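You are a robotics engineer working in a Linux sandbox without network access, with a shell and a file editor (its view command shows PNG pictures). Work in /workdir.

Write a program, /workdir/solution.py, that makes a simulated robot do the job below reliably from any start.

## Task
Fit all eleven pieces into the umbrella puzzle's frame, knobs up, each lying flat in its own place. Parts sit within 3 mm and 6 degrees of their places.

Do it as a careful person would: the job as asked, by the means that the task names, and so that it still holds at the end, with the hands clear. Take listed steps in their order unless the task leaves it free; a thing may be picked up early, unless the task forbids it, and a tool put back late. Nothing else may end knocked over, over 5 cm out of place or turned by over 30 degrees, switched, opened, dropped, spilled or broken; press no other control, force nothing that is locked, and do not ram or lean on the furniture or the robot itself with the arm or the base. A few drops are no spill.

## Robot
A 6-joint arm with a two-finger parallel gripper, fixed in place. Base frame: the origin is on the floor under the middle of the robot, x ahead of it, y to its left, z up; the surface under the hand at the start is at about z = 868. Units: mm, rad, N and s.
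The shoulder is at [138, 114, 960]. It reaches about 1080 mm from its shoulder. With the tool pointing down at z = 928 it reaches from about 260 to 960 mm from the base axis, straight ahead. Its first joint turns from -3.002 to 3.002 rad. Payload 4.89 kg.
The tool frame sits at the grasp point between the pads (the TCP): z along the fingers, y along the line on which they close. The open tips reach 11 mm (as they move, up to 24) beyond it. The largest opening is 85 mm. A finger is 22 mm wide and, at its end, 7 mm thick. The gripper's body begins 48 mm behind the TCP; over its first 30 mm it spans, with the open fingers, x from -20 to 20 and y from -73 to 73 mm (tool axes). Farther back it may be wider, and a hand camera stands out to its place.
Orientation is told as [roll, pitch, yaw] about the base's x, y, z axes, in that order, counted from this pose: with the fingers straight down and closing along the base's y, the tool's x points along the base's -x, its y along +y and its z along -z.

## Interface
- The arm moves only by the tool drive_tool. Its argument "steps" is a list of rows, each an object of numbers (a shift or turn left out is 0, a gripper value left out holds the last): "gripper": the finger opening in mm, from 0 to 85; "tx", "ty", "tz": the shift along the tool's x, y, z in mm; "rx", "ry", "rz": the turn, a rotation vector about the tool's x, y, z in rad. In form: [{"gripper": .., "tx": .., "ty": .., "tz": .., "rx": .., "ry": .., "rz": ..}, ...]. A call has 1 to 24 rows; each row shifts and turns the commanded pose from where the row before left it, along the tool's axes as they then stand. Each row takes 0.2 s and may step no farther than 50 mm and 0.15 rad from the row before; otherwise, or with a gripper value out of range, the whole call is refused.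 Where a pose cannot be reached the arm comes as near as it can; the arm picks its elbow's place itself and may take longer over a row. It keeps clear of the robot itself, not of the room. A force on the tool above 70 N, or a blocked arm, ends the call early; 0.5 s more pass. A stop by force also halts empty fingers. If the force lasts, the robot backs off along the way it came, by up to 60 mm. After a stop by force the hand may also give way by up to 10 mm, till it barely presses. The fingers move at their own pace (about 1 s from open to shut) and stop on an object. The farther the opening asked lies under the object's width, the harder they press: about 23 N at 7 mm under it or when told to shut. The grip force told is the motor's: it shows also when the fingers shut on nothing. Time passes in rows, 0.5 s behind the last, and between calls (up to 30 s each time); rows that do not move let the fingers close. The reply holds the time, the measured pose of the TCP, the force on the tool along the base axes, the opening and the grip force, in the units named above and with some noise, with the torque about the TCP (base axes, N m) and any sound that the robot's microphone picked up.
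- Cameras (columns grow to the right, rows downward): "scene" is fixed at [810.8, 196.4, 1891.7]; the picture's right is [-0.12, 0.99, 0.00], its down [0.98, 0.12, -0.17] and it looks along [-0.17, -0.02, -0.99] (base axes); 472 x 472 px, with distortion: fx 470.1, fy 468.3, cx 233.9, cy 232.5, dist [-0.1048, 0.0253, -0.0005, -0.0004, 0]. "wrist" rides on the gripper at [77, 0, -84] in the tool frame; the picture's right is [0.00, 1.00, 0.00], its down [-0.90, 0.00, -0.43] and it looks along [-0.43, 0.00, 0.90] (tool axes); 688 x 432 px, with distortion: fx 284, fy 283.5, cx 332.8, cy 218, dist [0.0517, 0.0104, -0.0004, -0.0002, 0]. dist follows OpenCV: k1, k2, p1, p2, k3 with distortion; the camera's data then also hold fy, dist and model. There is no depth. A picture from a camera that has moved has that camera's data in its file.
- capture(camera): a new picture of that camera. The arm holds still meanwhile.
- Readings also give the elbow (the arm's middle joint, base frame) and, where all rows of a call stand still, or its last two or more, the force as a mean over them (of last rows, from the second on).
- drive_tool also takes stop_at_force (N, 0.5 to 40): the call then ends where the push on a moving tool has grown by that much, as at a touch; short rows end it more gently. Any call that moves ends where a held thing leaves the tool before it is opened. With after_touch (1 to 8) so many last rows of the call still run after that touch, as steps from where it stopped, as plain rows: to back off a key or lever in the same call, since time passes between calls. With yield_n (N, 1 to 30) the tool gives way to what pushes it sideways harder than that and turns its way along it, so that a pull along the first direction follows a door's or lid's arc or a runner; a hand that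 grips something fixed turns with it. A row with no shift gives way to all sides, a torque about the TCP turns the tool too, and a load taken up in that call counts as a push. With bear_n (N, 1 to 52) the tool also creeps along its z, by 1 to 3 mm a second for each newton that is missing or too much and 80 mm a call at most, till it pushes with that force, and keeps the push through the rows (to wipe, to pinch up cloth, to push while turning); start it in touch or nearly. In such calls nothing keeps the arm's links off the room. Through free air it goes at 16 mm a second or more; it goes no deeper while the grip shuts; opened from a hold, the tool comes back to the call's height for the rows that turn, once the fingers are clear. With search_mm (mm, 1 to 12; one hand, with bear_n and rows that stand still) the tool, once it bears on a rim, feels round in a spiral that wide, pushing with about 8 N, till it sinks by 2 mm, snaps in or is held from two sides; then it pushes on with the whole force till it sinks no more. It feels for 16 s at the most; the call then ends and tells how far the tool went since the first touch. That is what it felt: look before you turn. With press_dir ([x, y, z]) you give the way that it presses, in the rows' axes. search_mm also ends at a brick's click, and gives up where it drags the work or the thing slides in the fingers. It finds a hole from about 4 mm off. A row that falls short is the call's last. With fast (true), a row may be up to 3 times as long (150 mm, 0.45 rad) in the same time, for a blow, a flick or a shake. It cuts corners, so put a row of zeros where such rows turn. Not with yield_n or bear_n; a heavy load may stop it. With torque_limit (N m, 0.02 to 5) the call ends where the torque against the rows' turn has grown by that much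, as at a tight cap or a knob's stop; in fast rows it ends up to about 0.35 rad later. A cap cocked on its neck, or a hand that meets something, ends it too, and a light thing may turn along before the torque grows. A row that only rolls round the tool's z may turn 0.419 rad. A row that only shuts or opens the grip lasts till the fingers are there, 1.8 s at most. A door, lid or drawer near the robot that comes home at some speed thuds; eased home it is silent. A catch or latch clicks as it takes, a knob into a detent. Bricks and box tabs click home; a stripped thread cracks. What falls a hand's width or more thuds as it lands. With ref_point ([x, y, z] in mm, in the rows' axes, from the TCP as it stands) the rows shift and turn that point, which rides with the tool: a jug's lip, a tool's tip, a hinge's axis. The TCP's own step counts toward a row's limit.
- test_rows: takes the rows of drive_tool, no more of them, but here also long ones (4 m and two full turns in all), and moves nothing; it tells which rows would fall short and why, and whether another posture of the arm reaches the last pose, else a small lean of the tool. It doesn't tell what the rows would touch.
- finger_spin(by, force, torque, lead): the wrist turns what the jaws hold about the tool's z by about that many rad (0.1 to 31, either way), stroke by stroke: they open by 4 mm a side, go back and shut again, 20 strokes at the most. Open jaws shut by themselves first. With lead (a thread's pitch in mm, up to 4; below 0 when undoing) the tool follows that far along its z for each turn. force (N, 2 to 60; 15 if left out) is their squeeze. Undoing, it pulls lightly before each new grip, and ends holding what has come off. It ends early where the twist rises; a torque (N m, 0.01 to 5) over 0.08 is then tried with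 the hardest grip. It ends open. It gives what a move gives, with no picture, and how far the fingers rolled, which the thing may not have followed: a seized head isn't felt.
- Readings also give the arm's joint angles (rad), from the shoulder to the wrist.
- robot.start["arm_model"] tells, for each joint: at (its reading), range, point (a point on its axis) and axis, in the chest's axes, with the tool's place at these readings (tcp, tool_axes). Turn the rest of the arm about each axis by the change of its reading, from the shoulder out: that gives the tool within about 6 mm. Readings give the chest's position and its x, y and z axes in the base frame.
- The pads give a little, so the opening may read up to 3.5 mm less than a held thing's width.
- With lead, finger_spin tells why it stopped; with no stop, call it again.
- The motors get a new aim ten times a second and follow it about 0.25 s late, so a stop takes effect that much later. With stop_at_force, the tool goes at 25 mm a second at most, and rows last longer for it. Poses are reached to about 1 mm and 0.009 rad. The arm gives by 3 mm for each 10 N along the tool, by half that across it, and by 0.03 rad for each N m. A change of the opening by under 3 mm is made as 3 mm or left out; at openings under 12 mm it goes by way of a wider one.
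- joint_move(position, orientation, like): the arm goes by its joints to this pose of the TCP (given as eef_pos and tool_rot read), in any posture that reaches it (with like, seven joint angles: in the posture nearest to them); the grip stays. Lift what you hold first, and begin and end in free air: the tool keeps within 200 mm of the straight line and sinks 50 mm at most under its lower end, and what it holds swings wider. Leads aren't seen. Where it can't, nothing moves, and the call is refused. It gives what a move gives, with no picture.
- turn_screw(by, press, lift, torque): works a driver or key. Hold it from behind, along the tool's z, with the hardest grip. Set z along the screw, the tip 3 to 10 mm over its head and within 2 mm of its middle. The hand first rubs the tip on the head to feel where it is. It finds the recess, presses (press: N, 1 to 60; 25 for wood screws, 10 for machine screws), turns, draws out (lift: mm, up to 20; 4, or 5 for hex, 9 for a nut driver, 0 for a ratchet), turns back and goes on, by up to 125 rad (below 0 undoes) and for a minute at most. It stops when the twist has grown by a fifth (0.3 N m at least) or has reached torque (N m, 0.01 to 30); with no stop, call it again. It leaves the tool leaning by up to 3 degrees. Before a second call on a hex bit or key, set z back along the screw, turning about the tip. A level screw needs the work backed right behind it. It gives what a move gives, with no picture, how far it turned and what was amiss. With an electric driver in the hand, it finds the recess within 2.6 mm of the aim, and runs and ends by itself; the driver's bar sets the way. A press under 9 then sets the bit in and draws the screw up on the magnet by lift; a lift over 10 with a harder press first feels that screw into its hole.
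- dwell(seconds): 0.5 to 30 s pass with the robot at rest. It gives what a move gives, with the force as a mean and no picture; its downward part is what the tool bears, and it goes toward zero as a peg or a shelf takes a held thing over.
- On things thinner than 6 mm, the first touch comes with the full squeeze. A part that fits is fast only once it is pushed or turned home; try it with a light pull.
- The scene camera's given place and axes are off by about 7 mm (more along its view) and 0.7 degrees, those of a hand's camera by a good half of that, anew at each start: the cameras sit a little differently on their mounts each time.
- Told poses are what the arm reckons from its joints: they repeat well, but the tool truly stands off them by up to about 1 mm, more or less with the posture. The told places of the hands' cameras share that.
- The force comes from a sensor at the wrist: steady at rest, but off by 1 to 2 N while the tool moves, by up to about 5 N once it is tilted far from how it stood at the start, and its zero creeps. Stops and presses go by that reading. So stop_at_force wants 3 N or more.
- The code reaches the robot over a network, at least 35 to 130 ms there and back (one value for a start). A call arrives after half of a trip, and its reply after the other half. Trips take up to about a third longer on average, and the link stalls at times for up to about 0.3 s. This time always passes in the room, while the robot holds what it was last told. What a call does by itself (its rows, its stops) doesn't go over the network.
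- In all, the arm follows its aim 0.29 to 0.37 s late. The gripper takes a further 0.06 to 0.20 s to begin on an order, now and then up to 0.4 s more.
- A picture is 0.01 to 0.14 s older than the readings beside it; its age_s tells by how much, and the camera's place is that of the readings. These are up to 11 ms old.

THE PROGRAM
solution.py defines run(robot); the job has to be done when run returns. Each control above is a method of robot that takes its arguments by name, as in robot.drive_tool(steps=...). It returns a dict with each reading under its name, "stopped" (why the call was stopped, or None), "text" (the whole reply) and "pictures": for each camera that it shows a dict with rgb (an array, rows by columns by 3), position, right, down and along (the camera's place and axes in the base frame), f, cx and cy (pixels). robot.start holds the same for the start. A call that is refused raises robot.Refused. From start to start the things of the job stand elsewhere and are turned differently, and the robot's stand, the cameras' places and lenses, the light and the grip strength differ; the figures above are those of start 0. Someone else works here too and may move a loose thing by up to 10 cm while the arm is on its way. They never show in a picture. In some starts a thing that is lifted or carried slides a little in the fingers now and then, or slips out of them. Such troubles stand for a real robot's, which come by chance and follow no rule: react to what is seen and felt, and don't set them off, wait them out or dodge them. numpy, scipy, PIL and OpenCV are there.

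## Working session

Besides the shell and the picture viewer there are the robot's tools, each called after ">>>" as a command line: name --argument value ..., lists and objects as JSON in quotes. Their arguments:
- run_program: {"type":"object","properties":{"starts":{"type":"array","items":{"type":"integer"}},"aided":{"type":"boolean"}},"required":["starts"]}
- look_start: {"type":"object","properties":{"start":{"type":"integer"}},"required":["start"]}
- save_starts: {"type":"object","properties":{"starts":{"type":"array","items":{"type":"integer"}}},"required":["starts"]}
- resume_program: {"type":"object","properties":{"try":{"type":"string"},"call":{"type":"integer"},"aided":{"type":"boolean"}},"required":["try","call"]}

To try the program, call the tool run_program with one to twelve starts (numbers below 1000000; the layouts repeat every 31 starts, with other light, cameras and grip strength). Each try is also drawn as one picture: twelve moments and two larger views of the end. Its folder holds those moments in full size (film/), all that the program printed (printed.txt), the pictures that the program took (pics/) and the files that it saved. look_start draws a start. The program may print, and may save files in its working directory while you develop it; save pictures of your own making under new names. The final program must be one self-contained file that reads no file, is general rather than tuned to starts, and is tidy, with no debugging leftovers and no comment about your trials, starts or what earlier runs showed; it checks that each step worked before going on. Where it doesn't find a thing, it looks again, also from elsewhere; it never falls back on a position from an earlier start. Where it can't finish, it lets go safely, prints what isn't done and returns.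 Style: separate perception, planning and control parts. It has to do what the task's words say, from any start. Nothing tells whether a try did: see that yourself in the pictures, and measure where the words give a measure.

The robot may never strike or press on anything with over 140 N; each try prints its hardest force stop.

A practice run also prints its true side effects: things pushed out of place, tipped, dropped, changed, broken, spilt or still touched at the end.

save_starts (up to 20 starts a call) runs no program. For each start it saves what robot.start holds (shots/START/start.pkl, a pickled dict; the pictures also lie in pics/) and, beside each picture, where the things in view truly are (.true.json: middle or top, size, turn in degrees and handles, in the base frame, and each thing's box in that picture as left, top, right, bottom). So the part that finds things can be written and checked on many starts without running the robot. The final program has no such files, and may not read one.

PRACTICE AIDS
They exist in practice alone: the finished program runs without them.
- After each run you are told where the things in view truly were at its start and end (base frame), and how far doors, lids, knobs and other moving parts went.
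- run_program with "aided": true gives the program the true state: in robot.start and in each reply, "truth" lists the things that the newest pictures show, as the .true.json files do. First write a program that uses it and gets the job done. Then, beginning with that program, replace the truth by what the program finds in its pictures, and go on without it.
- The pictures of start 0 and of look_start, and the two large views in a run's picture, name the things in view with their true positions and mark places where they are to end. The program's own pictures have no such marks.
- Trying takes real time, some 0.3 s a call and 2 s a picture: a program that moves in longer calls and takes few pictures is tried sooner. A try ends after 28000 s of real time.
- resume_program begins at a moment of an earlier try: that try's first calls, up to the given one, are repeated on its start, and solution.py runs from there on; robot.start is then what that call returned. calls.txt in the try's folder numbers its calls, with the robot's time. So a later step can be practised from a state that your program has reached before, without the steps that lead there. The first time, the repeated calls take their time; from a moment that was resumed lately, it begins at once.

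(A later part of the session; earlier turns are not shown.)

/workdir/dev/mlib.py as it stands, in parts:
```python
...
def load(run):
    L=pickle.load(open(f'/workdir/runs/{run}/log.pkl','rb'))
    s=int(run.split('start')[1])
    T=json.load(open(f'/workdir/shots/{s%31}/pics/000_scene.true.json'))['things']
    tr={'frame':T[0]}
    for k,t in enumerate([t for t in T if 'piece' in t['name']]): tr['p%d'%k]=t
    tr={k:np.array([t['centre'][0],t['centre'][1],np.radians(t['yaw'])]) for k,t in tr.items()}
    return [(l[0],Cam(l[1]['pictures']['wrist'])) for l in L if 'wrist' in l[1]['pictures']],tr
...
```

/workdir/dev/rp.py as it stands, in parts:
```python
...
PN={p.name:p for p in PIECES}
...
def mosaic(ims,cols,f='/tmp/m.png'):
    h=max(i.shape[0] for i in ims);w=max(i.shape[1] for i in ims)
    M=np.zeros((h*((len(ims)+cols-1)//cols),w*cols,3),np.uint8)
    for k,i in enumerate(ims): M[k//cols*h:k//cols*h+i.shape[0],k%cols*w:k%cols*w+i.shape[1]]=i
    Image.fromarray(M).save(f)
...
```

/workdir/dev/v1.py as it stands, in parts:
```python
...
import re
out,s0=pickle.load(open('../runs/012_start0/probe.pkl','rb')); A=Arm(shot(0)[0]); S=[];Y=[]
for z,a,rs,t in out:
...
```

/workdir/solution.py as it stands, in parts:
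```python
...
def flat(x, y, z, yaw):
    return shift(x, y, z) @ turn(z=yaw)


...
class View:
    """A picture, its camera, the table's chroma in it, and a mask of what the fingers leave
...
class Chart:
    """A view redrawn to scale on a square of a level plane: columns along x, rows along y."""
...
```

>>> run_program --starts '[151540,161585,171630,181675,191720,201765,211810,221855,231900,241945,251990,262035]'

```text
start 151540: the program ran to its end; ended at 523 s after 294 calls; force stops 0; side effects: none; picture: runs/030_start151540/film.png
truly, at the start (base frame, mm): puzzle frame middle [781.0, 10.0, 875.0], turned -179.0 degrees; canopy piece middle [736.0, -162.0, 880.0], turned 73.0 degrees; canopy piece middle [1020.0, 71.0, 880.0], turned 112.0 degrees; canopy piece middle [689.0, -266.0, 880.0], turned -175.0 degrees; canopy piece middle [665.0, 175.0, 880.0], turned -98.0 degrees; canopy piece middle [585.0, 99.0, 880.0], turned -101.0 degrees; handle piece middle [846.0, -191.0, 880.0], turned 179.0 degrees; cloud piece middle [793.0, 216.0, 880.0], turned -13.0 degrees; cloud piece middle [606.0, -192.0, 880.0], turned 133.0 degrees; large raindrop piece middle [620.0, -65.0, 880.0], turned 17.0 degrees; medium raindrop piece middle [897.0, 179.0, 880.0], turned 157.0 degrees; small raindrop piece middle [559.0, -125.0, 880.0], turned 135.0 degrees
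truly, at the end (base frame, mm): puzzle frame middle [781.0, 10.0, 875.0], turned -179.0 degrees; canopy piece middle [860.0, -34.0, 889.0], turned -178.0 degrees; canopy piece middle [843.0, -31.0, 889.0], turned -178.0 degrees; canopy piece middle [814.0, -28.0, 889.0], turned -179.0 degrees; canopy piece middle [786.0, -32.0, 889.0], turned -179.0 degrees; canopy piece middle [768.0, -35.0, 889.0], turned -179.0 degrees; handle piece middle [830.0, 50.0, 889.0], turned -179.0 degrees; cloud piece middle [743.0, 62.0, 889.0], turned -179.0 degrees; cloud piece middle [699.0, 63.0, 889.0], turned -179.0 degrees; large raindrop piece middle [696.0, -42.0, 889.0], turned -179.0 degrees; medium raindrop piece middle [710.0, 16.0, 889.0], turned -178.0 degrees; small raindrop piece middle [869.0, 41.0, 889.0], turned -179.0 degrees
truly, parts that move: first bench drawer slides from 0 (shut) to 360 (open) mm: 0 at the start, 0 to 0 on the way, 0 at the end
All eleven pieces lie in place.

start 161585: the program ran to its end; ended at 704 s after 429 calls; force stops 0; side effects: none; picture: runs/030_start161585/film.png
truly, at the start (base frame, mm): puzzle frame middle [771.0, 114.0, 875.0], turned -95.0 degrees; canopy piece middle [736.0, -163.0, 880.0], turned -60.0 degrees; canopy piece middle [611.0, 305.0, 880.0], turned -44.0 degrees; canopy piece middle [617.0, 114.0, 880.0], turned -44.0 degrees; canopy piece middle [707.0, 371.0, 880.0], turned -90.0 degrees; canopy piece middle [939.0, 184.0, 880.0], turned 158.0 degrees; handle piece middle [832.0, -82.0, 880.0], turned -6.0 degrees; cloud piece middle [775.0, 307.0, 880.0], turned 1.0 degrees; cloud piece middle [925.0, -102.0, 880.0], turned -150.0 degrees; large raindrop piece middle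 [612.0, -54.0, 880.0], turned -41.0 degrees; medium raindrop piece middle [929.0, 326.0, 880.0], turned -70.0 degrees; small raindrop piece middle [951.0, 90.0, 880.0], turned 91.0 degrees
truly, at the end (base frame, mm): puzzle frame middle [771.0, 114.0, 875.0], turned -95.0 degrees; canopy piece middle [823.0, 188.0, 889.0], turned -95.0 degrees; canopy piece middle [818.0, 170.0, 889.0], turned -95.0 degrees; canopy piece middle [813.0, 143.0, 889.0], turned -94.0 degrees; canopy piece middle [814.0, 113.0, 889.0], turned -95.0 degrees; canopy piece middle [815.0, 96.0, 889.0], turned -95.0 degrees; handle piece middle [736.0, 167.0, 889.0], turned -95.0 degrees; cloud piece middle [716.0, 81.0, 889.0], turned -95.0 degrees; cloud piece middle [710.0, 37.0, 889.0], turned -95.0 degrees; large raindrop piece middle [815.0, 24.0, 889.0], turned -95.0 degrees; medium raindrop piece middle [759.0, 43.0, 889.0], turned -94.0 degrees; small raindrop piece middle [750.0, 204.0, 889.0], turned -95.0 degrees
purple panel: it does not go in
handle: it has slipped out of the fingers
large raindrop: it does not lie flat in its seat
All eleven pieces lie in place.

start 171630: the program ran to its end; ended at 581 s after 318 calls; force stops 0; side effects: none; picture: runs/030_start171630/film.png
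truly, at the start (base frame, mm): puzzle frame middle [907.0, 44.0, 875.0], turned -105.0 degrees; canopy piece middle [805.0, -192.0, 880.0], turned -89.0 degrees; canopy piece middle [960.0, 240.0, 880.0], turned 86.0 degrees; canopy piece middle [601.0, 59.0, 880.0], turned 9.0 degrees; canopy piece middle [619.0, 276.0, 880.0], turned -167.0 degrees; canopy piece middle [781.0, 250.0, 880.0], turned -9.0 degrees; handle piece middle [977.0, -217.0, 880.0], turned 161.0 degrees; cloud piece middle [696.0, 239.0, 880.0], turned -164.0 degrees; cloud piece middle [671.0, -148.0, 880.0], turned 42.0 degrees; large raindrop piece middle [684.0, -59.0, 880.0], turned -9.0 degrees; medium raindrop piece middle [711.0, 94.0, 880.0], turned 69.0 degrees; small raindrop piece middle [638.0, -233.0, 880.0], turned 74.0 degrees
truly, at the end (base frame, mm): puzzle frame middle [907.0, 44.0, 875.0], turned -105.0 degrees; canopy piece middle [971.0, 107.0, 889.0], turned -105.0 degrees; canopy piece middle [963.0, 91.0, 889.0], turned -105.0 degrees; canopy piece middle [953.0, 65.0, 889.0], turned -105.0 degrees; canopy piece middle [949.0, 37.0, 889.0], turned -105.0 degrees; canopy piece middle [947.0, 19.0, 889.0], turned -105.0 degrees; handle piece middle [883.0, 102.0, 889.0], turned -105.0 degrees; cloud piece middle [848.0, 23.0, 889.0], turned -106.0 degrees; cloud piece middle [833.0, -20.0, 889.0], turned -105.0 degrees; large raindrop piece middle [933.0, -52.0, 889.0], turned -106.0 degrees; medium raindrop piece middle [881.0, -23.0, 889.0], turned -105.0 degrees; small raindrop piece middle [903.0, 136.0, 889.0], turned -105.0 degrees
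truly, parts that move: first bench drawer slides from 0 (shut) to 360 (open) mm: 0 at the start, 0 to 0 on the way, 0 at the end; second bench drawer slides from 0 (shut) to 360 (open) mm: 0 at the start, 0 to 0 on the way, 0 at the end
white cloud: it has shifted in the fingers
All eleven pieces lie in place.

start 181675: the program ran to its end; ended at 653 s after 354 calls; force stops 0; side effects: none; picture: runs/030_start181675/film.png
truly, at the start (base frame, mm): puzzle frame middle [856.0, 93.0, 875.0], turned 171.0 degrees; canopy piece middle [820.0, -100.0, 880.0], turned 13.0 degrees; canopy piece middle [900.0, 310.0, 880.0], turned 143.0 degrees; canopy piece middle [575.0, 55.0, 880.0], turned -106.0 degrees; canopy piece middle [636.0, 325.0, 880.0], turned -102.0 degrees; canopy piece middle [793.0, 310.0, 880.0], turned 102.0 degrees; handle piece middle [929.0, -130.0, 880.0], turned 57.0 degrees; cloud piece middle [597.0, 173.0, 880.0], turned -103.0 degrees; cloud piece middle [744.0, -195.0, 880.0], turned -123.0 degrees; large raindrop piece middle [660.0, 63.0, 880.0], turned -69.0 degrees; medium raindrop piece middle [672.0, 229.0, 880.0], turned -28.0 degrees; small raindrop piece middle [661.0, -46.0, 880.0], turned -172.0 degrees
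truly, at the end (base frame, mm): puzzle frame middle [856.0, 93.0, 875.0], turned 171.0 degrees; canopy piece middle [926.0, 36.0, 889.0], turned 171.0 degrees; canopy piece middle [909.0, 42.0, 889.0], turned 171.0 degrees; canopy piece middle [882.0, 50.0, 889.0], turned 171.0 degrees; canopy piece middle [854.0, 51.0, 889.0], turned 171.0 degrees; canopy piece middle [836.0, 51.0, 889.0], turned 171.0 degrees; handle piece middle [911.0, 124.0, 889.0], turned 171.0 degrees; cloud piece middle [828.0, 151.0, 889.0], turned 172.0 degrees; cloud piece middle [785.0, 160.0, 889.0], turned 171.0 degrees; large raindrop piece middle [763.0, 57.0, 889.0], turned 171.0 degrees; medium raindrop piece middle [787.0, 112.0, 889.0], turned 171.0 degrees; small raindrop piece middle [947.0, 107.0, 889.0], turned 172.0 degrees
orange panel: it has shifted in the fingers
purple panel: it has slipped out of the fingers
small raindrop: it has shifted in the fingers
small raindrop: it has shifted in the fingers
All eleven pieces lie in place.

start 191720: the program ran to its end; ended at 514 s after 294 calls; force stops 0; side effects: none; picture: runs/030_start191720/film.png
truly, at the start (base frame, mm): puzzle frame middle [666.0, 38.0, 875.0], turned -43.0 degrees; canopy piece middle [715.0, -166.0, 880.0], turned -121.0 degrees; canopy piece middle [469.0, 77.0, 880.0], turned -62.0 degrees; canopy piece middle [533.0, -122.0, 880.0], turned 89.0 degrees; canopy piece middle [397.0, 33.0, 880.0], turned -153.0 degrees; canopy piece middle [530.0, 204.0, 880.0], turned 26.0 degrees; handle piece middle [874.0, 104.0, 880.0], turned -167.0 degrees; cloud piece middle [454.0, -51.0, 880.0], turned 37.0 degrees; cloud piece middle [840.0, -80.0, 880.0], turned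 79.0 degrees; large raindrop piece middle [611.0, -201.0, 880.0], turned 36.0 degrees; medium raindrop piece middle [328.0, 75.0, 880.0], turned -140.0 degrees; small raindrop piece middle [709.0, -290.0, 880.0], turned -29.0 degrees
truly, at the end (base frame, mm): puzzle frame middle [666.0, 38.0, 875.0], turned -43.0 degrees; canopy piece middle [641.0, 125.0, 889.0], turned -43.0 degrees; canopy piece middle [652.0, 111.0, 889.0], turned -44.0 degrees; canopy piece middle [669.0, 88.0, 889.0], turned -43.0 degrees; canopy piece middle [693.0, 72.0, 889.0], turned -44.0 degrees; canopy piece middle [707.0, 62.0, 889.0], turned -43.0 degrees; handle piece middle [603.0, 45.0, 889.0], turned -43.0 degrees; cloud piece middle [657.0, -24.0, 889.0], turned -43.0 degrees; cloud piece middle [688.0, -57.0, 889.0], turned -43.0 degrees; large raindrop piece middle [764.0, 17.0, 889.0], turned -43.0 degrees; medium raindrop piece middle [714.0, -15.0, 889.0], turned -43.0 degrees; small raindrop piece middle [583.0, 77.0, 889.0], turned -43.0 degrees
truly, parts that move: first bench drawer slides from 0 (shut) to 360 (open) mm: 0 at the start, 0 to 0 on the way, 0 at the end
grey cloud: it has slipped out of the fingers
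All eleven pieces lie in place.

start 201765: the program ran to its end; ended at 497 s after 269 calls; force stops 0; side effects: none; picture: runs/030_start201765/film.png
truly, at the start (base frame, mm): puzzle frame middle [874.0, 53.0, 875.0], turned 177.0 degrees; canopy piece middle [548.0, -80.0, 880.0], turned -39.0 degrees; canopy piece middle [838.0, 208.0, 880.0], turned -176.0 degrees; canopy piece middle [554.0, 7.0, 880.0], turned 94.0 degrees; canopy piece middle [633.0, 78.0, 880.0], turned 33.0 degrees; canopy piece middle [706.0, 239.0, 880.0], turned 130.0 degrees; handle piece middle [749.0, -192.0, 880.0], turned 145.0 degrees; cloud piece middle [646.0, -56.0, 880.0], turned 4.0 degrees; cloud piece middle [642.0, -164.0, 880.0], turned -24.0 degrees; large raindrop piece middle [547.0, -230.0, 880.0], turned 85.0 degrees; medium raindrop piece middle [579.0, 251.0, 880.0], turned -102.0 degrees; small raindrop piece middle [885.0, -106.0, 880.0], turned 10.0 degrees
truly, at the end (base frame, mm): puzzle frame middle [874.0, 53.0, 875.0], turned 177.0 degrees; canopy piece middle [949.0, 5.0, 889.0], turned 178.0 degrees; canopy piece middle [932.0, 8.0, 889.0], turned 177.0 degrees; canopy piece middle [904.0, 13.0, 889.0], turned 178.0 degrees; canopy piece middle [875.0, 11.0, 889.0], turned 178.0 degrees; canopy piece middle [858.0, 9.0, 889.0], turned 178.0 degrees; handle piece middle [925.0, 90.0, 889.0], turned 178.0 degrees; cloud piece middle [840.0, 107.0, 889.0], turned 178.0 degrees; cloud piece middle [796.0, 112.0, 889.0], turned 178.0 degrees; large raindrop piece middle [786.0, 7.0, 889.0], turned 178.0 degrees; medium raindrop piece middle [803.0, 64.0, 889.0], turned 177.0 degrees; small raindrop piece middle [963.0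, 77.0, 889.0], turned 177.0 degrees
All eleven pieces lie in place.

start 211810: the program ran to its end; ended at 499 s after 272 calls; force stops 0; side effects: none; picture: runs/030_start211810/film.png
truly, at the start (base frame, mm): puzzle frame middle [763.0, 306.0, 875.0], turned -6.0 degrees; canopy piece middle [642.0, 10.0, 880.0], turned -123.0 degrees; canopy piece middle [814.0, 507.0, 880.0], turned -7.0 degrees; canopy piece middle [555.0, 95.0, 880.0], turned 96.0 degrees; canopy piece middle [570.0, 464.0, 880.0], turned 68.0 degrees; canopy piece middle [705.0, 472.0, 880.0], turned 112.0 degrees; handle piece middle [869.0, 125.0, 880.0], turned -32.0 degrees; cloud piece middle [592.0, 561.0, 880.0], turned -5.0 degrees; cloud piece middle [772.0, 54.0, 880.0], turned -2.0 degrees; large raindrop piece middle [512.0, 355.0, 880.0], turned 23.0 degrees; medium raindrop piece middle [463.0, 481.0, 880.0], turned 115.0 degrees; small raindrop piece middle [483.0, 66.0, 880.0], turned 9.0 degrees; first bench drawer middle [606.0, 262.0, 695.0], slid to 0.0 (shut 0.0, open 360.0)
truly, at the end (base frame, mm): puzzle frame middle [763.0, 306.0, 875.0], turned -6.0 degrees; canopy piece middle [691.0, 358.0, 889.0], turned -6.0 degrees; canopy piece middle [708.0, 354.0, 889.0], turned -6.0 degrees; canopy piece middle [736.0, 348.0, 889.0], turned -6.0 degrees; canopy piece middle [764.0, 348.0, 889.0], turned -6.0 degrees; canopy piece middle [781.0, 350.0, 889.0], turned -6.0 degrees; handle piece middle [709.0, 272.0, 889.0], turned -6.0 degrees; cloud piece middle [794.0, 250.0, 889.0], turned -6.0 degrees; cloud piece middle [838.0, 243.0, 889.0], turned -5.0 degrees; large raindrop piece middle [855.0, 347.0, 889.0], turned -6.0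 degrees; medium raindrop piece middle [833.0, 292.0, 889.0], turned -5.0 degrees; small raindrop piece middle [673.0, 287.0, 889.0], turned -7.0 degrees
truly, parts that move: first bench drawer slides from 0 (shut) to 360 (open) mm: 0 at the start, 0 to 0 on the way, 0 at the end
All eleven pieces lie in place.

start 221855: the program ran to its end; ended at 464 s after 264 calls; force stops 0; side effects: none; picture: runs/030_start221855/film.png
truly, at the start (base frame, mm): puzzle frame middle [725.0, 148.0, 875.0], turned -87.0 degrees; canopy piece middle [715.0, -58.0, 880.0], turned -92.0 degrees; canopy piece middle [838.0, 368.0, 880.0], turned -118.0 degrees; canopy piece middle [536.0, 91.0, 880.0], turned 65.0 degrees; canopy piece middle [620.0, 405.0, 880.0], turned 44.0 degrees; canopy piece middle [750.0, 373.0, 880.0], turned -7.0 degrees; handle piece middle [878.0, -74.0, 880.0], turned -125.0 degrees; cloud piece middle [561.0, 257.0, 880.0], turned -74.0 degrees; cloud piece middle [546.0, -1.0, 880.0], turned 41.0 degrees; large raindrop piece middle [563.0, -82.0, 880.0], turned 148.0 degrees; medium raindrop piece middle [926.0, 168.0, 880.0], turned -37.0 degrees; small raindrop piece middle [776.0, -159.0, 880.0], turned 34.0 degrees
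truly, at the end (base frame, mm): puzzle frame middle [725.0, 148.0, 875.0], turned -87.0 degrees; canopy piece middle [767.0, 227.0, 889.0], turned -87.0 degrees; canopy piece middle [765.0, 210.0, 889.0], turned -87.0 degrees; canopy piece middle [762.0, 181.0, 889.0], turned -87.0 degrees; canopy piece middle [768.0, 153.0, 889.0], turned -86.0 degrees; canopy piece middle [771.0, 136.0, 889.0], turned -87.0 degrees; handle piece middle [684.0, 196.0, 889.0], turned -87.0 degrees; cloud piece middle [675.0, 109.0, 889.0], turned -88.0 degrees; cloud piece middle [675.0, 64.0, 889.0], turned -88.0 degrees; large raindrop piece middle [780.0, 64.0, 889.0], turned -87.0 degrees; medium raindrop piece middle [722.0, 77.0, 889.0], turned -88.0 degrees; small raindrop piece middle [692.0, 234.0, 889.0], turned -88.0 degrees
All eleven pieces lie in place.

start 231900: the program ran to its end; ended at 492 s after 299 calls; force stops 0; side effects: none; picture: runs/030_start231900/film.png
truly, at the start (base frame, mm): puzzle frame middle [796.0, 22.0, 875.0], turned -92.0 degrees; canopy piece middle [705.0, -214.0, 880.0], turned -154.0 degrees; canopy piece middle [970.0, 235.0, 880.0], turned -9.0 degrees; canopy piece middle [578.0, 9.0, 880.0], turned 119.0 degrees; canopy piece middle [831.0, 203.0, 880.0], turned -20.0 degrees; canopy piece middle [567.0, 226.0, 880.0], turned -64.0 degrees; handle piece middle [804.0, -208.0, 880.0], turned -8.0 degrees; cloud piece middle [618.0, 100.0, 880.0], turned 139.0 degrees; cloud piece middle [561.0, -326.0, 880.0], turned 113.0 degrees; large raindrop piece middle [585.0, -177.0, 880.0], turned 174.0 degrees; medium raindrop piece middle [732.0, 208.0, 880.0], turned 157.0 degrees; small raindrop piece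 middle [944.0, -69.0, 880.0], turned 24.0 degrees
truly, at the end (base frame, mm): puzzle frame middle [796.0, 22.0, 875.0], turned -92.0 degrees; canopy piece middle [845.0, 98.0, 889.0], turned -93.0 degrees; canopy piece middle [841.0, 81.0, 889.0], turned -92.0 degrees; canopy piece middle [836.0, 53.0, 889.0], turned -92.0 degrees; canopy piece middle [838.0, 25.0, 889.0], turned -92.0 degrees; canopy piece middle [841.0, 7.0, 889.0], turned -92.0 degrees; handle piece middle [759.0, 73.0, 889.0], turned -93.0 degrees; cloud piece middle [742.0, -12.0, 889.0], turned -93.0 degrees; cloud piece middle [738.0, -57.0, 889.0], turned -92.0 degrees; large raindrop piece middle [844.0, -65.0, 889.0], turned -92.0 degrees; medium raindrop piece middle [786.0, -49.0, 889.0], turned -93.0 degrees; small raindrop piece middle [771.0, 111.0, 889.0], turned -92.0 degrees
truly, parts that move: first bench drawer slides from 0 (shut) to 360 (open) mm: 0 at the start, 0 to 0 on the way, 0 at the end
All eleven pieces lie in place.

start 241945: the program ran to its end; ended at 485 s after 272 calls; force stops 0; side effects: none; picture: runs/030_start241945/film.png
truly, at the start (base frame, mm): puzzle frame middle [775.0, 57.0, 875.0], turned -92.0 degrees; canopy piece middle [745.0, -175.0, 880.0], turned -58.0 degrees; canopy piece middle [1026.0, 190.0, 880.0], turned 47.0 degrees; canopy piece middle [606.0, 39.0, 880.0], turned 62.0 degrees; canopy piece middle [722.0, 251.0, 880.0], turned 139.0 degrees; canopy piece middle [852.0, 231.0, 880.0], turned -88.0 degrees; handle piece middle [949.0, -5.0, 880.0], turned 151.0 degrees; cloud piece middle [607.0, 165.0, 880.0], turned -4.0 degrees; cloud piece middle [613.0, -214.0, 880.0], turned -74.0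 degrees; large raindrop piece middle [571.0, -63.0, 880.0], turned 74.0 degrees; medium raindrop piece middle [581.0, 239.0, 880.0], turned -33.0 degrees; small raindrop piece middle [907.0, -90.0, 880.0], turned 102.0 degrees; first bench drawer middle [706.0, 62.0, 695.0], slid to 0.0 (shut 0.0, open 360.0)
truly, at the end (base frame, mm): puzzle frame middle [775.0, 57.0, 875.0], turned -92.0 degrees; canopy piece middle [823.0, 133.0, 889.0], turned -92.0 degrees; canopy piece middle [819.0, 116.0, 889.0], turned -91.0 degrees; canopy piece middle [815.0, 88.0, 889.0], turned -92.0 degrees; canopy piece middle [817.0, 60.0, 889.0], turned -91.0 degrees; canopy piece middle [820.0, 43.0, 889.0], turned -92.0 degrees; handle piece middle [738.0, 109.0, 889.0], turned -92.0 degrees; cloud piece middle [721.0, 23.0, 889.0], turned -92.0 degrees; cloud piece middle [717.0, -21.0, 889.0], turned -92.0 degrees; large raindrop piece middle [823.0, -30.0, 889.0], turned -92.0 degrees; medium raindrop piece middle [766.0, -13.0, 889.0], turned -92.0 degrees; small raindrop piece middle [750.0, 146.0, 889.0], turned -93.0 degrees
truly, parts that move: first bench drawer slides from 0 (shut) to 360 (open) mm: 0 at the start, 0 to 0 on the way, 0 at the end
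All eleven pieces lie in place.

start 251990: the program ran to its end; ended at 640 s after 354 calls; force stops 0; side effects: none; picture: runs/030_start251990/film.png
truly, at the start (base frame, mm): puzzle frame middle [885.0, 125.0, 875.0], turned -90.0 degrees; canopy piece middle [1058.0, -41.0, 880.0], turned -84.0 degrees; canopy piece middle [1048.0, 221.0, 880.0], turned 148.0 degrees; canopy piece middle [729.0, 107.0, 880.0], turned 83.0 degrees; canopy piece middle [669.0, 371.0, 880.0], turned 1.0 degrees; canopy piece middle [877.0, 313.0, 880.0], turned 46.0 degrees; handle piece middle [928.0, -50.0, 880.0], turned -97.0 degrees; cloud piece middle [702.0, 233.0, 880.0], turned 89.0 degrees; cloud piece middle [699.0, -138.0, 880.0], turned -175.0 degrees; large raindrop piece middle [715.0, 31.0, 880.0], turned 9.0 degrees; medium raindrop piece middle [740.0, 360.0, 880.0], turned 156.0 degrees; small raindrop piece middle [879.0, -159.0, 880.0], turned 72.0 degrees
truly, at the end (base frame, mm): puzzle frame middle [885.0, 125.0, 875.0], turned -90.0 degrees; canopy piece middle [931.0, 202.0, 889.0], turned -90.0 degrees; canopy piece middle [928.0, 185.0, 889.0], turned -90.0 degrees; canopy piece middle [924.0, 157.0, 889.0], turned -90.0 degrees; canopy piece middle [927.0, 129.0, 889.0], turned -90.0 degrees; canopy piece middle [930.0, 111.0, 889.0], turned -90.0 degrees; handle piece middle [846.0, 175.0, 889.0], turned -90.0 degrees; cloud piece middle [832.0, 88.0, 889.0], turned -90.0 degrees; cloud piece middle [830.0, 44.0, 889.0], turned -90.0 degrees; large raindrop piece middle [936.0, 39.0, 889.0], turned -90.0 degrees; medium raindrop piece middle [878.0, 53.0, 889.0], turned -90.0 degrees; small raindrop piece middle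 [856.0, 213.0, 889.0], turned -89.0 degrees
truly, parts that move: first bench drawer slides from 0 (shut) to 360 (open) mm: 0 at the start, 0 to 0 on the way, 0 at the end; second bench drawer slides from 0 (shut) to 360 (open) mm: 0 at the start, 0 to 0 on the way, 0 at the end
red panel: it has shifted in the fingers
purple panel: it has shifted in the fingers
All eleven pieces lie in place.

start 262035: the program ran to its end; ended at 534 s after 305 calls; force stops 0; side effects: none; picture: runs/030_start262035/film.png
truly, at the start (base frame, mm): puzzle frame middle [829.0, 109.0, 875.0], turned -87.0 degrees; canopy piece middle [581.0, -195.0, 880.0], turned 18.0 degrees; canopy piece middle [930.0, 347.0, 880.0], turned 69.0 degrees; canopy piece middle [831.0, 319.0, 880.0], turned 45.0 degrees; canopy piece middle [724.0, 315.0, 880.0], turned -101.0 degrees; canopy piece middle [586.0, 223.0, 880.0], turned 93.0 degrees; handle piece middle [764.0, -135.0, 880.0], turned -100.0 degrees; cloud piece middle [606.0, 122.0, 880.0], turned -62.0 degrees; cloud piece middle [663.0, -84.0, 880.0], turned 153.0 degrees; large raindrop piece middle [637.0, 11.0, 880.0], turned 60.0 degrees; medium raindrop piece middle [824.0, 382.0, 880.0], turned -1.0 degrees; small raindrop piece middle [759.0, -60.0, 880.0], turned 106.0 degrees
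truly, at the end (base frame, mm): puzzle frame middle [829.0, 109.0, 875.0], turned -87.0 degrees; canopy piece middle [870.0, 189.0, 889.0], turned -86.0 degrees; canopy piece middle [869.0, 172.0, 889.0], turned -86.0 degrees; canopy piece middle [866.0, 143.0, 889.0], turned -87.0 degrees; canopy piece middle [872.0, 115.0, 889.0], turned -88.0 degrees; canopy piece middle [876.0, 99.0, 889.0], turned -87.0 degrees; handle piece middle [787.0, 157.0, 889.0], turned -87.0 degrees; cloud piece middle [779.0, 70.0, 889.0], turned -87.0 degrees; cloud piece middle [779.0, 25.0, 889.0], turned -87.0 degrees; large raindrop piece middle [884.0, 26.0, 889.0], turned -87.0 degrees; medium raindrop piece middle [826.0, 38.0, 889.0], turned -87.0 degrees; small raindrop piece middle [796.0, 195.0, 889.0], turned -87.0 degrees
purple panel: it has slipped out of the fingers
All eleven pieces lie in place.
```

>>> run_program --starts '[272080,282125,292170,302215,312260,322305,332350]'

```text
start 272080: the program ran to its end; ended at 598 s after 359 calls; force stops 0; side effects: none; picture: runs/031_start272080/film.png
truly, at the start (base frame, mm): puzzle frame middle [853.0, 62.0, 875.0], turned -179.0 degrees; canopy piece middle [516.0, 22.0, 880.0], turned 93.0 degrees; canopy piece middle [545.0, 279.0, 880.0], turned -165.0 degrees; canopy piece middle [652.0, -24.0, 880.0], turned -82.0 degrees; canopy piece middle [669.0, 61.0, 880.0], turned 81.0 degrees; canopy piece middle [733.0, 240.0, 880.0], turned 14.0 degrees; handle piece middle [926.0, -142.0, 880.0], turned 125.0 degrees; cloud piece middle [630.0, 239.0, 880.0], turned 122.0 degrees; cloud piece middle [503.0, -172.0, 880.0], turned 140.0 degrees; large raindrop piece middle [591.0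, -258.0, 880.0], turned 26.0 degrees; medium raindrop piece middle [943.0, 290.0, 880.0], turned -81.0 degrees; small raindrop piece middle [667.0, -149.0, 880.0], turned 156.0 degrees
truly, at the end (base frame, mm): puzzle frame middle [853.0, 62.0, 875.0], turned -179.0 degrees; canopy piece middle [931.0, 18.0, 889.0], turned -179.0 degrees; canopy piece middle [914.0, 21.0, 889.0], turned -179.0 degrees; canopy piece middle [886.0, 24.0, 889.0], turned -178.0 degrees; canopy piece middle [858.0, 20.0, 889.0], turned -178.0 degrees; canopy piece middle [841.0, 16.0, 889.0], turned -178.0 degrees; handle piece middle [901.0, 102.0, 889.0], turned -179.0 degrees; cloud piece middle [815.0, 113.0, 889.0], turned -179.0 degrees; cloud piece middle [770.0, 115.0, 889.0], turned -178.0 degrees; large raindrop piece middle [768.0, 9.0, 889.0], turned -178.0 degrees; medium raindrop piece middle [781.0, 67.0, 889.0], turned -178.0 degrees; small raindrop piece middle [939.0, 92.0, 889.0], turned -178.0 degrees
truly, parts that move: first bench drawer slides from 0 (shut) to 360 (open) mm: 0 at the start, 0 to 0 on the way, 0 at the end
green panel: it has slipped out of the fingers
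large raindrop: it has shifted in the fingers
small raindrop: it has shifted in the fingers
All eleven pieces lie in place.

start 282125: the program ran to its end; ended at 695 s after 390 calls; force stops 0; side effects: none; picture: runs/031_start282125/film.png
truly, at the start (base frame, mm): puzzle frame middle [770.0, 73.0, 875.0], turned -89.0 degrees; canopy piece middle [824.0, -132.0, 880.0], turned 166.0 degrees; canopy piece middle [874.0, 263.0, 880.0], turned 150.0 degrees; canopy piece middle [621.0, 185.0, 880.0], turned -84.0 degrees; canopy piece middle [616.0, 329.0, 880.0], turned -168.0 degrees; canopy piece middle [941.0, 158.0, 880.0], turned -130.0 degrees; handle piece middle [1017.0, -103.0, 880.0], turned -173.0 degrees; cloud piece middle [742.0, 333.0, 880.0], turned -171.0 degrees; cloud piece middle [644.0, -115.0, 880.0], turned 31.0 degrees; large raindrop piece middle [616.0, 100.0, 880.0], turned -42.0 degrees; medium raindrop piece middle [666.0, 247.0, 880.0], turned -103.0 degrees; small raindrop piece middle [718.0, -145.0, 880.0], turned -116.0 degrees
truly, at the end (base frame, mm): puzzle frame middle [770.0, 73.0, 875.0], turned -89.0 degrees; canopy piece middle [814.0, 151.0, 889.0], turned -88.0 degrees; canopy piece middle [811.0, 134.0, 889.0], turned -88.0 degrees; canopy piece middle [808.0, 106.0, 889.0], turned -88.0 degrees; canopy piece middle [812.0, 78.0, 889.0], turned -89.0 degrees; canopy piece middle [816.0, 60.0, 889.0], turned -89.0 degrees; handle piece middle [730.0, 122.0, 889.0], turned -89.0 degrees; cloud piece middle [718.0, 35.0, 889.0], turned -89.0 degrees; cloud piece middle [717.0, -9.0, 889.0], turned -88.0 degrees; large raindrop piece middle [822.0, -12.0, 889.0], turned -89.0 degrees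; medium raindrop piece middle [764.0, 1.0, 889.0], turned -89.0 degrees; small raindrop piece middle [740.0, 160.0, 889.0], turned -89.0 degrees
truly, parts that move: first bench drawer slides from 0 (shut) to 360 (open) mm: 0 at the start, 0 to 0 on the way, 0 at the end
orange panel: it has slipped out of the fingers
white cloud: it has shifted in the fingers
large raindrop: it does not lie flat in its seat
All eleven pieces lie in place.

start 292170: the program ran to its end; ended at 458 s after 280 calls; force stops 0; side effects: none; picture: runs/031_start292170/film.png
truly, at the start (base frame, mm): puzzle frame middle [785.0, 25.0, 875.0], turned -90.0 degrees; canopy piece middle [735.0, -236.0, 880.0], turned 49.0 degrees; canopy piece middle [946.0, 83.0, 880.0], turned -23.0 degrees; canopy piece middle [631.0, 56.0, 880.0], turned 89.0 degrees; canopy piece middle [608.0, 126.0, 880.0], turned -155.0 degrees; canopy piece middle [686.0, 262.0, 880.0], turned -89.0 degrees; handle piece middle [968.0, -35.0, 880.0], turned 180.0 degrees; cloud piece middle [584.0, 248.0, 880.0], turned -128.0 degrees; cloud piece middle [556.0, -206.0, 880.0], turned -106.0 degrees; large raindrop piece middle [613.0, -72.0, 880.0], turned 0.0 degrees; medium raindrop piece middle [794.0, 269.0, 880.0], turned 13.0 degrees; small raindrop piece middle [814.0, -202.0, 880.0], turned 138.0 degrees
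truly, at the end (base frame, mm): puzzle frame middle [785.0, 25.0, 875.0], turned -90.0 degrees; canopy piece middle [831.0, 102.0, 889.0], turned -90.0 degrees; canopy piece middle [828.0, 85.0, 889.0], turned -90.0 degrees; canopy piece middle [824.0, 57.0, 889.0], turned -90.0 degrees; canopy piece middle [828.0, 28.0, 889.0], turned -90.0 degrees; canopy piece middle [830.0, 11.0, 889.0], turned -91.0 degrees; handle piece middle [747.0, 75.0, 889.0], turned -90.0 degrees; cloud piece middle [733.0, -12.0, 889.0], turned -91.0 degrees; cloud piece middle [730.0, -56.0, 889.0], turned -90.0 degrees; large raindrop piece middle [836.0, -61.0, 889.0], turned -90.0 degrees; medium raindrop piece middle [778.0, -46.0, 889.0], turned -89.0 degrees; small raindrop piece middle [757.0, 112.0, 889.0], turned -90.0 degrees
All eleven pieces lie in place.

start 302215: the program ran to its end; ended at 494 s after 290 calls; force stops 0; side effects: none; picture: runs/031_start302215/film.png
truly, at the start (base frame, mm): puzzle frame middle [799.0, 184.0, 875.0], turned -10.0 degrees; canopy piece middle [531.0, -98.0, 880.0], turned 105.0 degrees; canopy piece middle [813.0, 396.0, 880.0], turned 60.0 degrees; canopy piece middle [621.0, 31.0, 880.0], turned 10.0 degrees; canopy piece middle [575.0, 434.0, 880.0], turned -59.0 degrees; canopy piece middle [708.0, 404.0, 880.0], turned 93.0 degrees; handle piece middle [742.0, 10.0, 880.0], turned -76.0 degrees; cloud piece middle [602.0, 203.0, 880.0], turned -120.0 degrees; cloud piece middle [885.0, -8.0, 880.0], turned 19.0 degrees; large raindrop piece middle [548.0, 31.0, 880.0], turned 156.0 degrees; medium raindrop piece middle [510.0, 315.0, 880.0], turned -112.0 degrees; small raindrop piece middle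 [810.0, -95.0, 880.0], turned -65.0 degrees; first bench drawer middle [656.0, 162.0, 695.0], slid to 0.0 (shut 0.0, open 360.0)
truly, at the end (base frame, mm): puzzle frame middle [799.0, 184.0, 875.0], turned -10.0 degrees; canopy piece middle [731.0, 242.0, 889.0], turned -9.0 degrees; canopy piece middle [747.0, 236.0, 889.0], turned -10.0 degrees; canopy piece middle [774.0, 228.0, 889.0], turned -9.0 degrees; canopy piece middle [803.0, 227.0, 889.0], turned -10.0 degrees; canopy piece middle [820.0, 227.0, 889.0], turned -9.0 degrees; handle piece middle [744.0, 155.0, 889.0], turned -10.0 degrees; cloud piece middle [827.0, 127.0, 889.0], turned -10.0 degrees; cloud piece middle [871.0, 117.0, 889.0], turned -10.0 degrees; large raindrop piece middle [892.0, 220.0, 889.0], turned -10.0 degrees; medium raindrop piece middle [868.0, 166.0, 889.0], turned -9.0 degrees; small raindrop piece middle [708.0, 171.0, 889.0], turned -10.0 degrees
truly, parts that move: first bench drawer slides from 0 (shut) to 360 (open) mm: 0 at the start, 0 to 0 on the way, 0 at the end
All eleven pieces lie in place.

start 312260: the program ran to its end; ended at 528 s after 295 calls; force stops 0; side effects: none; picture: runs/031_start312260/film.png
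truly, at the start (base frame, mm): puzzle frame middle [815.0, 95.0, 875.0], turned -93.0 degrees; canopy piece middle [1051.0, 96.0, 880.0], turned 28.0 degrees; canopy piece middle [971.0, 219.0, 880.0], turned 44.0 degrees; canopy piece middle [640.0, -162.0, 880.0], turned 148.0 degrees; canopy piece middle [656.0, 192.0, 880.0], turned -23.0 degrees; canopy piece middle [743.0, 295.0, 880.0], turned -61.0 degrees; handle piece middle [819.0, -107.0, 880.0], turned 115.0 degrees; cloud piece middle [659.0, -70.0, 880.0], turned -62.0 degrees; cloud piece middle [652.0, 94.0, 880.0], turned 17.0 degrees; large raindrop piece middle [719.0, -156.0, 880.0], turned 113.0 degrees; medium raindrop piece middle [951.0, 312.0, 880.0], turned -52.0 degrees; small raindrop piece middle [670.0, 3.0, 880.0], turned -124.0 degrees
truly, at the end (base frame, mm): puzzle frame middle [815.0, 95.0, 875.0], turned -93.0 degrees; canopy piece middle [864.0, 170.0, 889.0], turned -93.0 degrees; canopy piece middle [860.0, 154.0, 889.0], turned -93.0 degrees; canopy piece middle [856.0, 125.0, 889.0], turned -93.0 degrees; canopy piece middle [858.0, 97.0, 889.0], turned -93.0 degrees; canopy piece middle [860.0, 79.0, 889.0], turned -93.0 degrees; handle piece middle [779.0, 147.0, 889.0], turned -93.0 degrees; cloud piece middle [761.0, 62.0, 889.0], turned -93.0 degrees; cloud piece middle [756.0, 18.0, 889.0], turned -93.0 degrees; large raindrop piece middle [861.0, 7.0, 889.0], turned -93.0 degrees; medium raindrop piece middle [804.0, 25.0, 889.0], turned -93.0 degrees; small raindrop piece middle [791.0, 185.0, 889.0], turned -92.0 degrees
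truly, parts that move: first bench drawer slides from 0 (shut) to 360 (open) mm: 0 at the start, 0 to 0 on the way, 0 at the end; second bench drawer slides from 0 (shut) to 360 (open) mm: 0 at the start, 0 to 0 on the way, 0 at the end
handle: it has slipped out of the fingers
All eleven pieces lie in place.

start 322305: the program ran to its end; ended at 617 s after 334 calls; force stops 0; side effects: none; picture: runs/031_start322305/film.png
truly, at the start (base frame, mm): puzzle frame middle [735.0, 25.0, 875.0], turned -90.0 degrees; canopy piece middle [692.0, -166.0, 880.0], turned -167.0 degrees; canopy piece middle [758.0, 221.0, 880.0], turned -159.0 degrees; canopy piece middle [570.0, 4.0, 880.0], turned -147.0 degrees; canopy piece middle [565.0, 228.0, 880.0], turned 98.0 degrees; canopy piece middle [916.0, 52.0, 880.0], turned 107.0 degrees; handle piece middle [875.0, -196.0, 880.0], turned 12.0 degrees; cloud piece middle [547.0, 127.0, 880.0], turned -61.0 degrees; cloud piece middle [599.0, -148.0, 880.0], turned 103.0 degrees; large raindrop piece middle [579.0, -254.0, 880.0], turned 137.0 degrees; medium raindrop piece middle [966.0, 170.0, 880.0], turned -7.0 degrees; small raindrop piece middle [701.0, -250.0, 880.0], turned 152.0 degrees
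truly, at the end (base frame, mm): puzzle frame middle [735.0, 25.0, 875.0], turned -90.0 degrees; canopy piece middle [780.0, 103.0, 889.0], turned -90.0 degrees; canopy piece middle [778.0, 85.0, 889.0], turned -90.0 degrees; canopy piece middle [774.0, 57.0, 889.0], turned -90.0 degrees; canopy piece middle [777.0, 29.0, 889.0], turned -90.0 degrees; canopy piece middle [781.0, 12.0, 889.0], turned -90.0 degrees; handle piece middle [697.0, 75.0, 889.0], turned -91.0 degrees; cloud piece middle [683.0, -12.0, 889.0], turned -91.0 degrees; cloud piece middle [680.0, -56.0, 889.0], turned -90.0 degrees; large raindrop piece middle [786.0, -61.0, 889.0], turned -90.0 degrees; medium raindrop piece middle [728.0, -46.0, 889.0], turned -91.0 degrees; small raindrop piece middle [707.0, 113.0, 889.0], turned -90.0 degrees
grey cloud: it has slipped out of the fingers
grey cloud: it has slipped out of the fingers
All eleven pieces lie in place.

start 332350: the program ran to its end; ended at 545 s after 320 calls; force stops 0; side effects: none; picture: runs/031_start332350/film.png
truly, at the start (base frame, mm): puzzle frame middle [931.0, 189.0, 875.0], turned 172.0 degrees; canopy piece middle [801.0, -3.0, 880.0], turned 161.0 degrees; canopy piece middle [985.0, 341.0, 880.0], turned 86.0 degrees; canopy piece middle [647.0, -146.0, 880.0], turned 100.0 degrees; canopy piece middle [666.0, 386.0, 880.0], turned 81.0 degrees; canopy piece middle [774.0, 376.0, 880.0], turned 7.0 degrees; handle piece middle [918.0, -18.0, 880.0], turned 103.0 degrees; cloud piece middle [646.0, 142.0, 880.0], turned 89.0 degrees; cloud piece middle [722.0, 127.0, 880.0], turned -6.0 degrees; large raindrop piece middle [662.0, -27.0, 880.0], turned 143.0 degrees; medium raindrop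 piece middle [867.0, 344.0, 880.0], turned -8.0 degrees; small raindrop piece middle [804.0, -119.0, 880.0], turned 83.0 degrees
truly, at the end (base frame, mm): puzzle frame middle [931.0, 189.0, 875.0], turned 172.0 degrees; canopy piece middle [1002.0, 134.0, 889.0], turned 173.0 degrees; canopy piece middle [984.0, 139.0, 889.0], turned 173.0 degrees; canopy piece middle [957.0, 146.0, 889.0], turned 172.0 degrees; canopy piece middle [928.0, 147.0, 889.0], turned 172.0 degrees; canopy piece middle [912.0, 146.0, 889.0], turned 172.0 degrees; handle piece middle [985.0, 221.0, 889.0], turned 172.0 degrees; cloud piece middle [902.0, 246.0, 889.0], turned 172.0 degrees; cloud piece middle [858.0, 254.0, 889.0], turned 172.0 degrees; large raindrop piece middle [839.0, 151.0, 889.0], turned 172.0 degrees; medium raindrop piece middle [861.0, 207.0, 889.0], turned 172.0 degrees; small raindrop piece middle [1022.0, 205.0, 889.0], turned 173.0 degrees
All eleven pieces lie in place.
```

```bash
cd /workdir/runs/030_start161585 && ls && ls pics | wc -l && sed -n '1,3p;150,156p' calls.txt | cut -c1-200; cat pics/050_wrist.json 2>/dev/null | head -c 600
```

```text
calls.txt
film
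film.png
pics
printed.txt
solution.py
308
1 1.5 s drive_tool
2 3.4 s drive_tool
3 3.5 s capture
150 249.7 s drive_tool
151 249.8 s capture
152 251.0 s drive_tool
153 251.0 s capture
154 252.3 s drive_tool
155 252.3 s capture
156 253.6 s drive_tool
{"position": [805.2, 157.4, 1055.4], "right": [-0.9102, 0.4142, 0.0065], "down": [0.413, 0.9058, 0.0954], "along": [0.0337, 0.0896, -0.9954], "f": 284.0, "cx": 332.8, "cy": 218.0, "fy": 283.5, "dist": [0.0517, 0.0104, -0.0004, -0.0002, 0], "model": "radial", "age_s": 0.042}
```

```bash
cd /workdir/dev && cp ../solution.py final31.py && cat > q9.py <<'E'
from rp import *
import sys
def views(d):
    for f in sorted(glob.glob(d+'/pics/*wrist.png')):
        p=json.load(open(f[:-3]+'json')); p['rgb']=np.array(Image.open(f).convert('RGB')); v=View(p); v.rgb=p['rgb']; v.n=f.split('/')[-1][:3]; yield v
ims=[]
for d,F in (('030_start161585',flat(771,114,883,np.radians(-95))),('031_start282125',flat(770,73,883,np.radians(-89)))):
    p=PN['large raindrop']; S=F@p.seat; L=[]
    for v in list(views('../runs/'+d))[-48:-8]:
        ch=Chart(v,S[:2,3],45,883,0.6); im=np.ascontiguousarray(np.clip(ch.image,0,255).astype(np.uint8)[::-1])
        cv2.putText(im,v.n,(2,14),0,.5,(255,0,0),1); L.append(im)
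    ims+=L
mosaic(ims,10)
E
python3 q9.py
```

```text
(no output)
```

View /tmp/m.png

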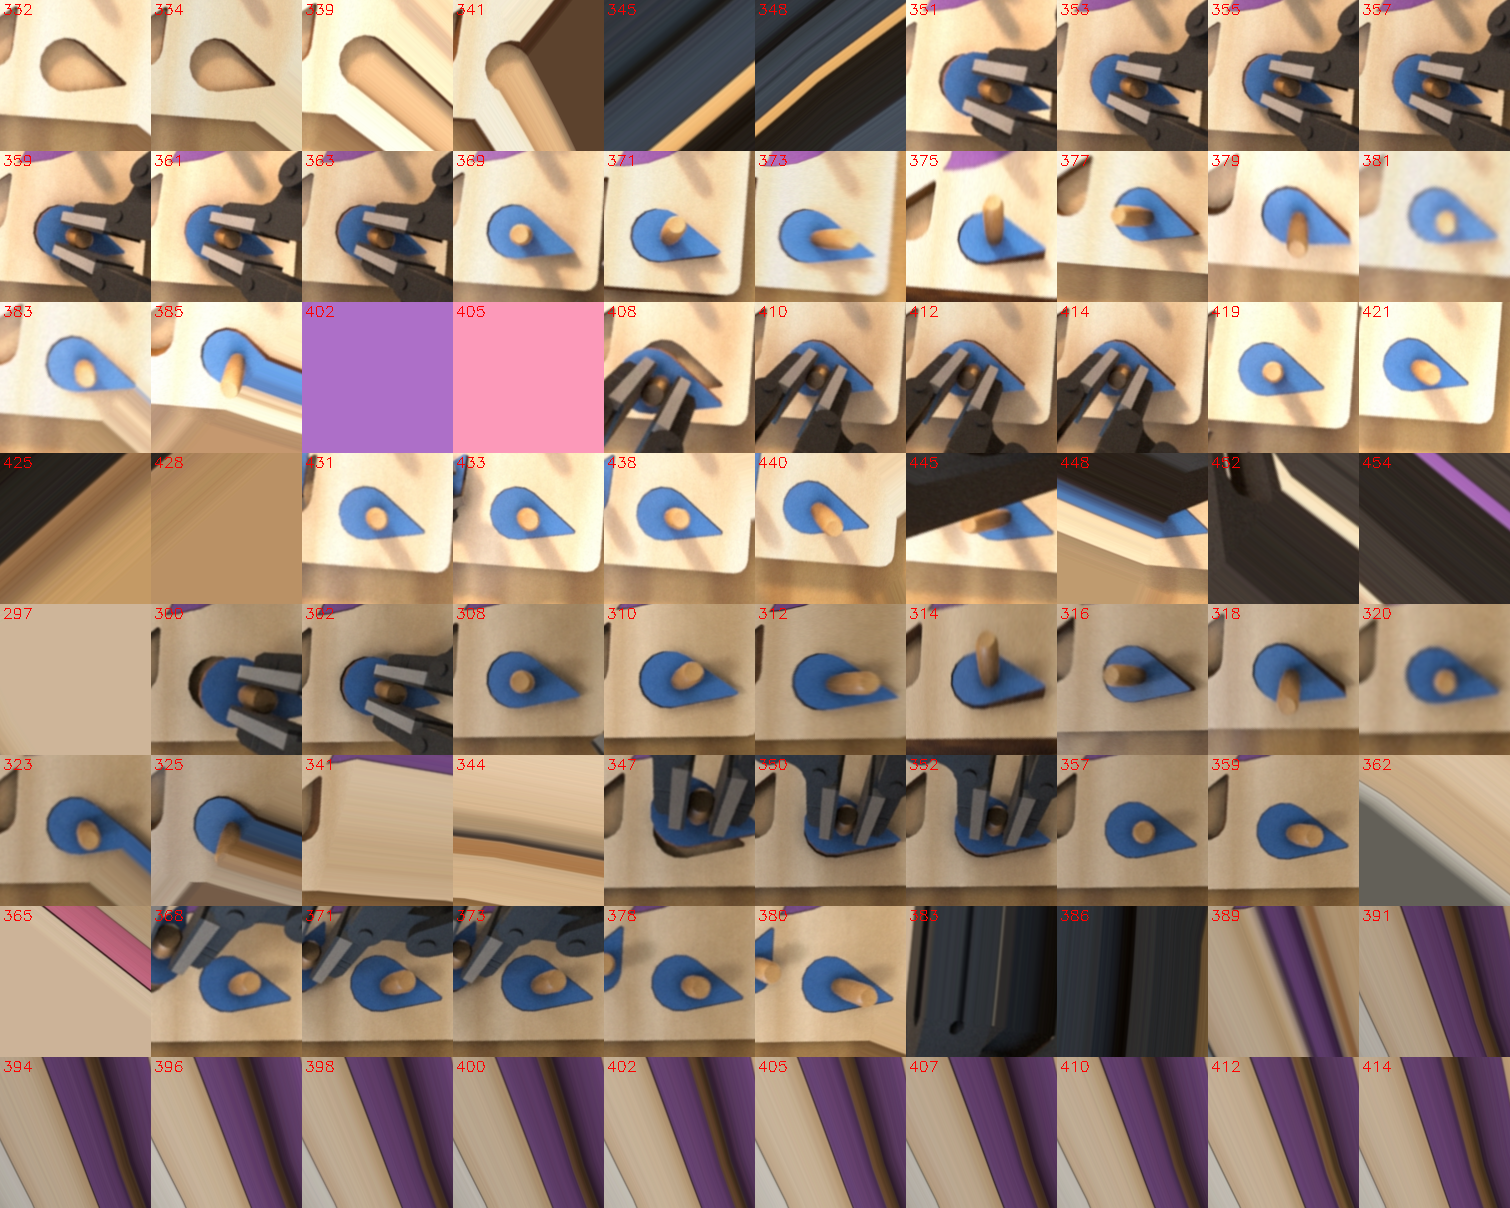

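```bash
cd /workdir && for d in runs/029_* runs/030_* runs/031_*; do cmp -s $d/solution.py solution.py || echo DIFF $d; done; cmp solution.py dev/sol.py && echo clean; cat runs/029_*/printed.txt runs/03[01]_*/printed.txt | sed 's/^[a-z ]*: //' | sort | uniq -c
```

```text
clean
     31 All eleven pieces lie in place.
      1 it does not go in
      2 it does not lie flat in its seat
     15 it has shifted in the fingers
     10 it has slipped out of the fingers
```

View /workdir/runs/031_start282125/film.png

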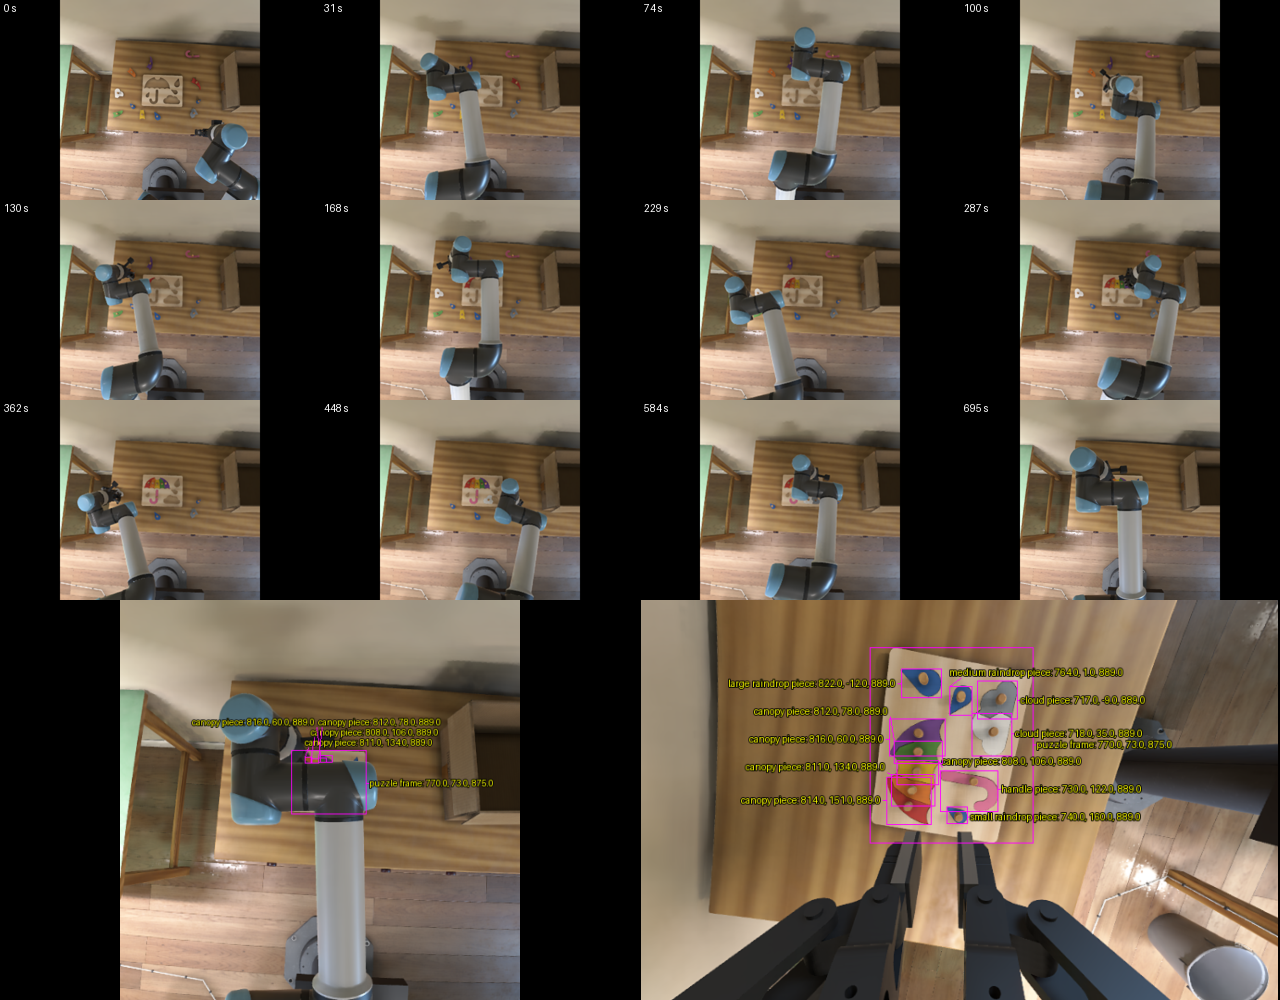

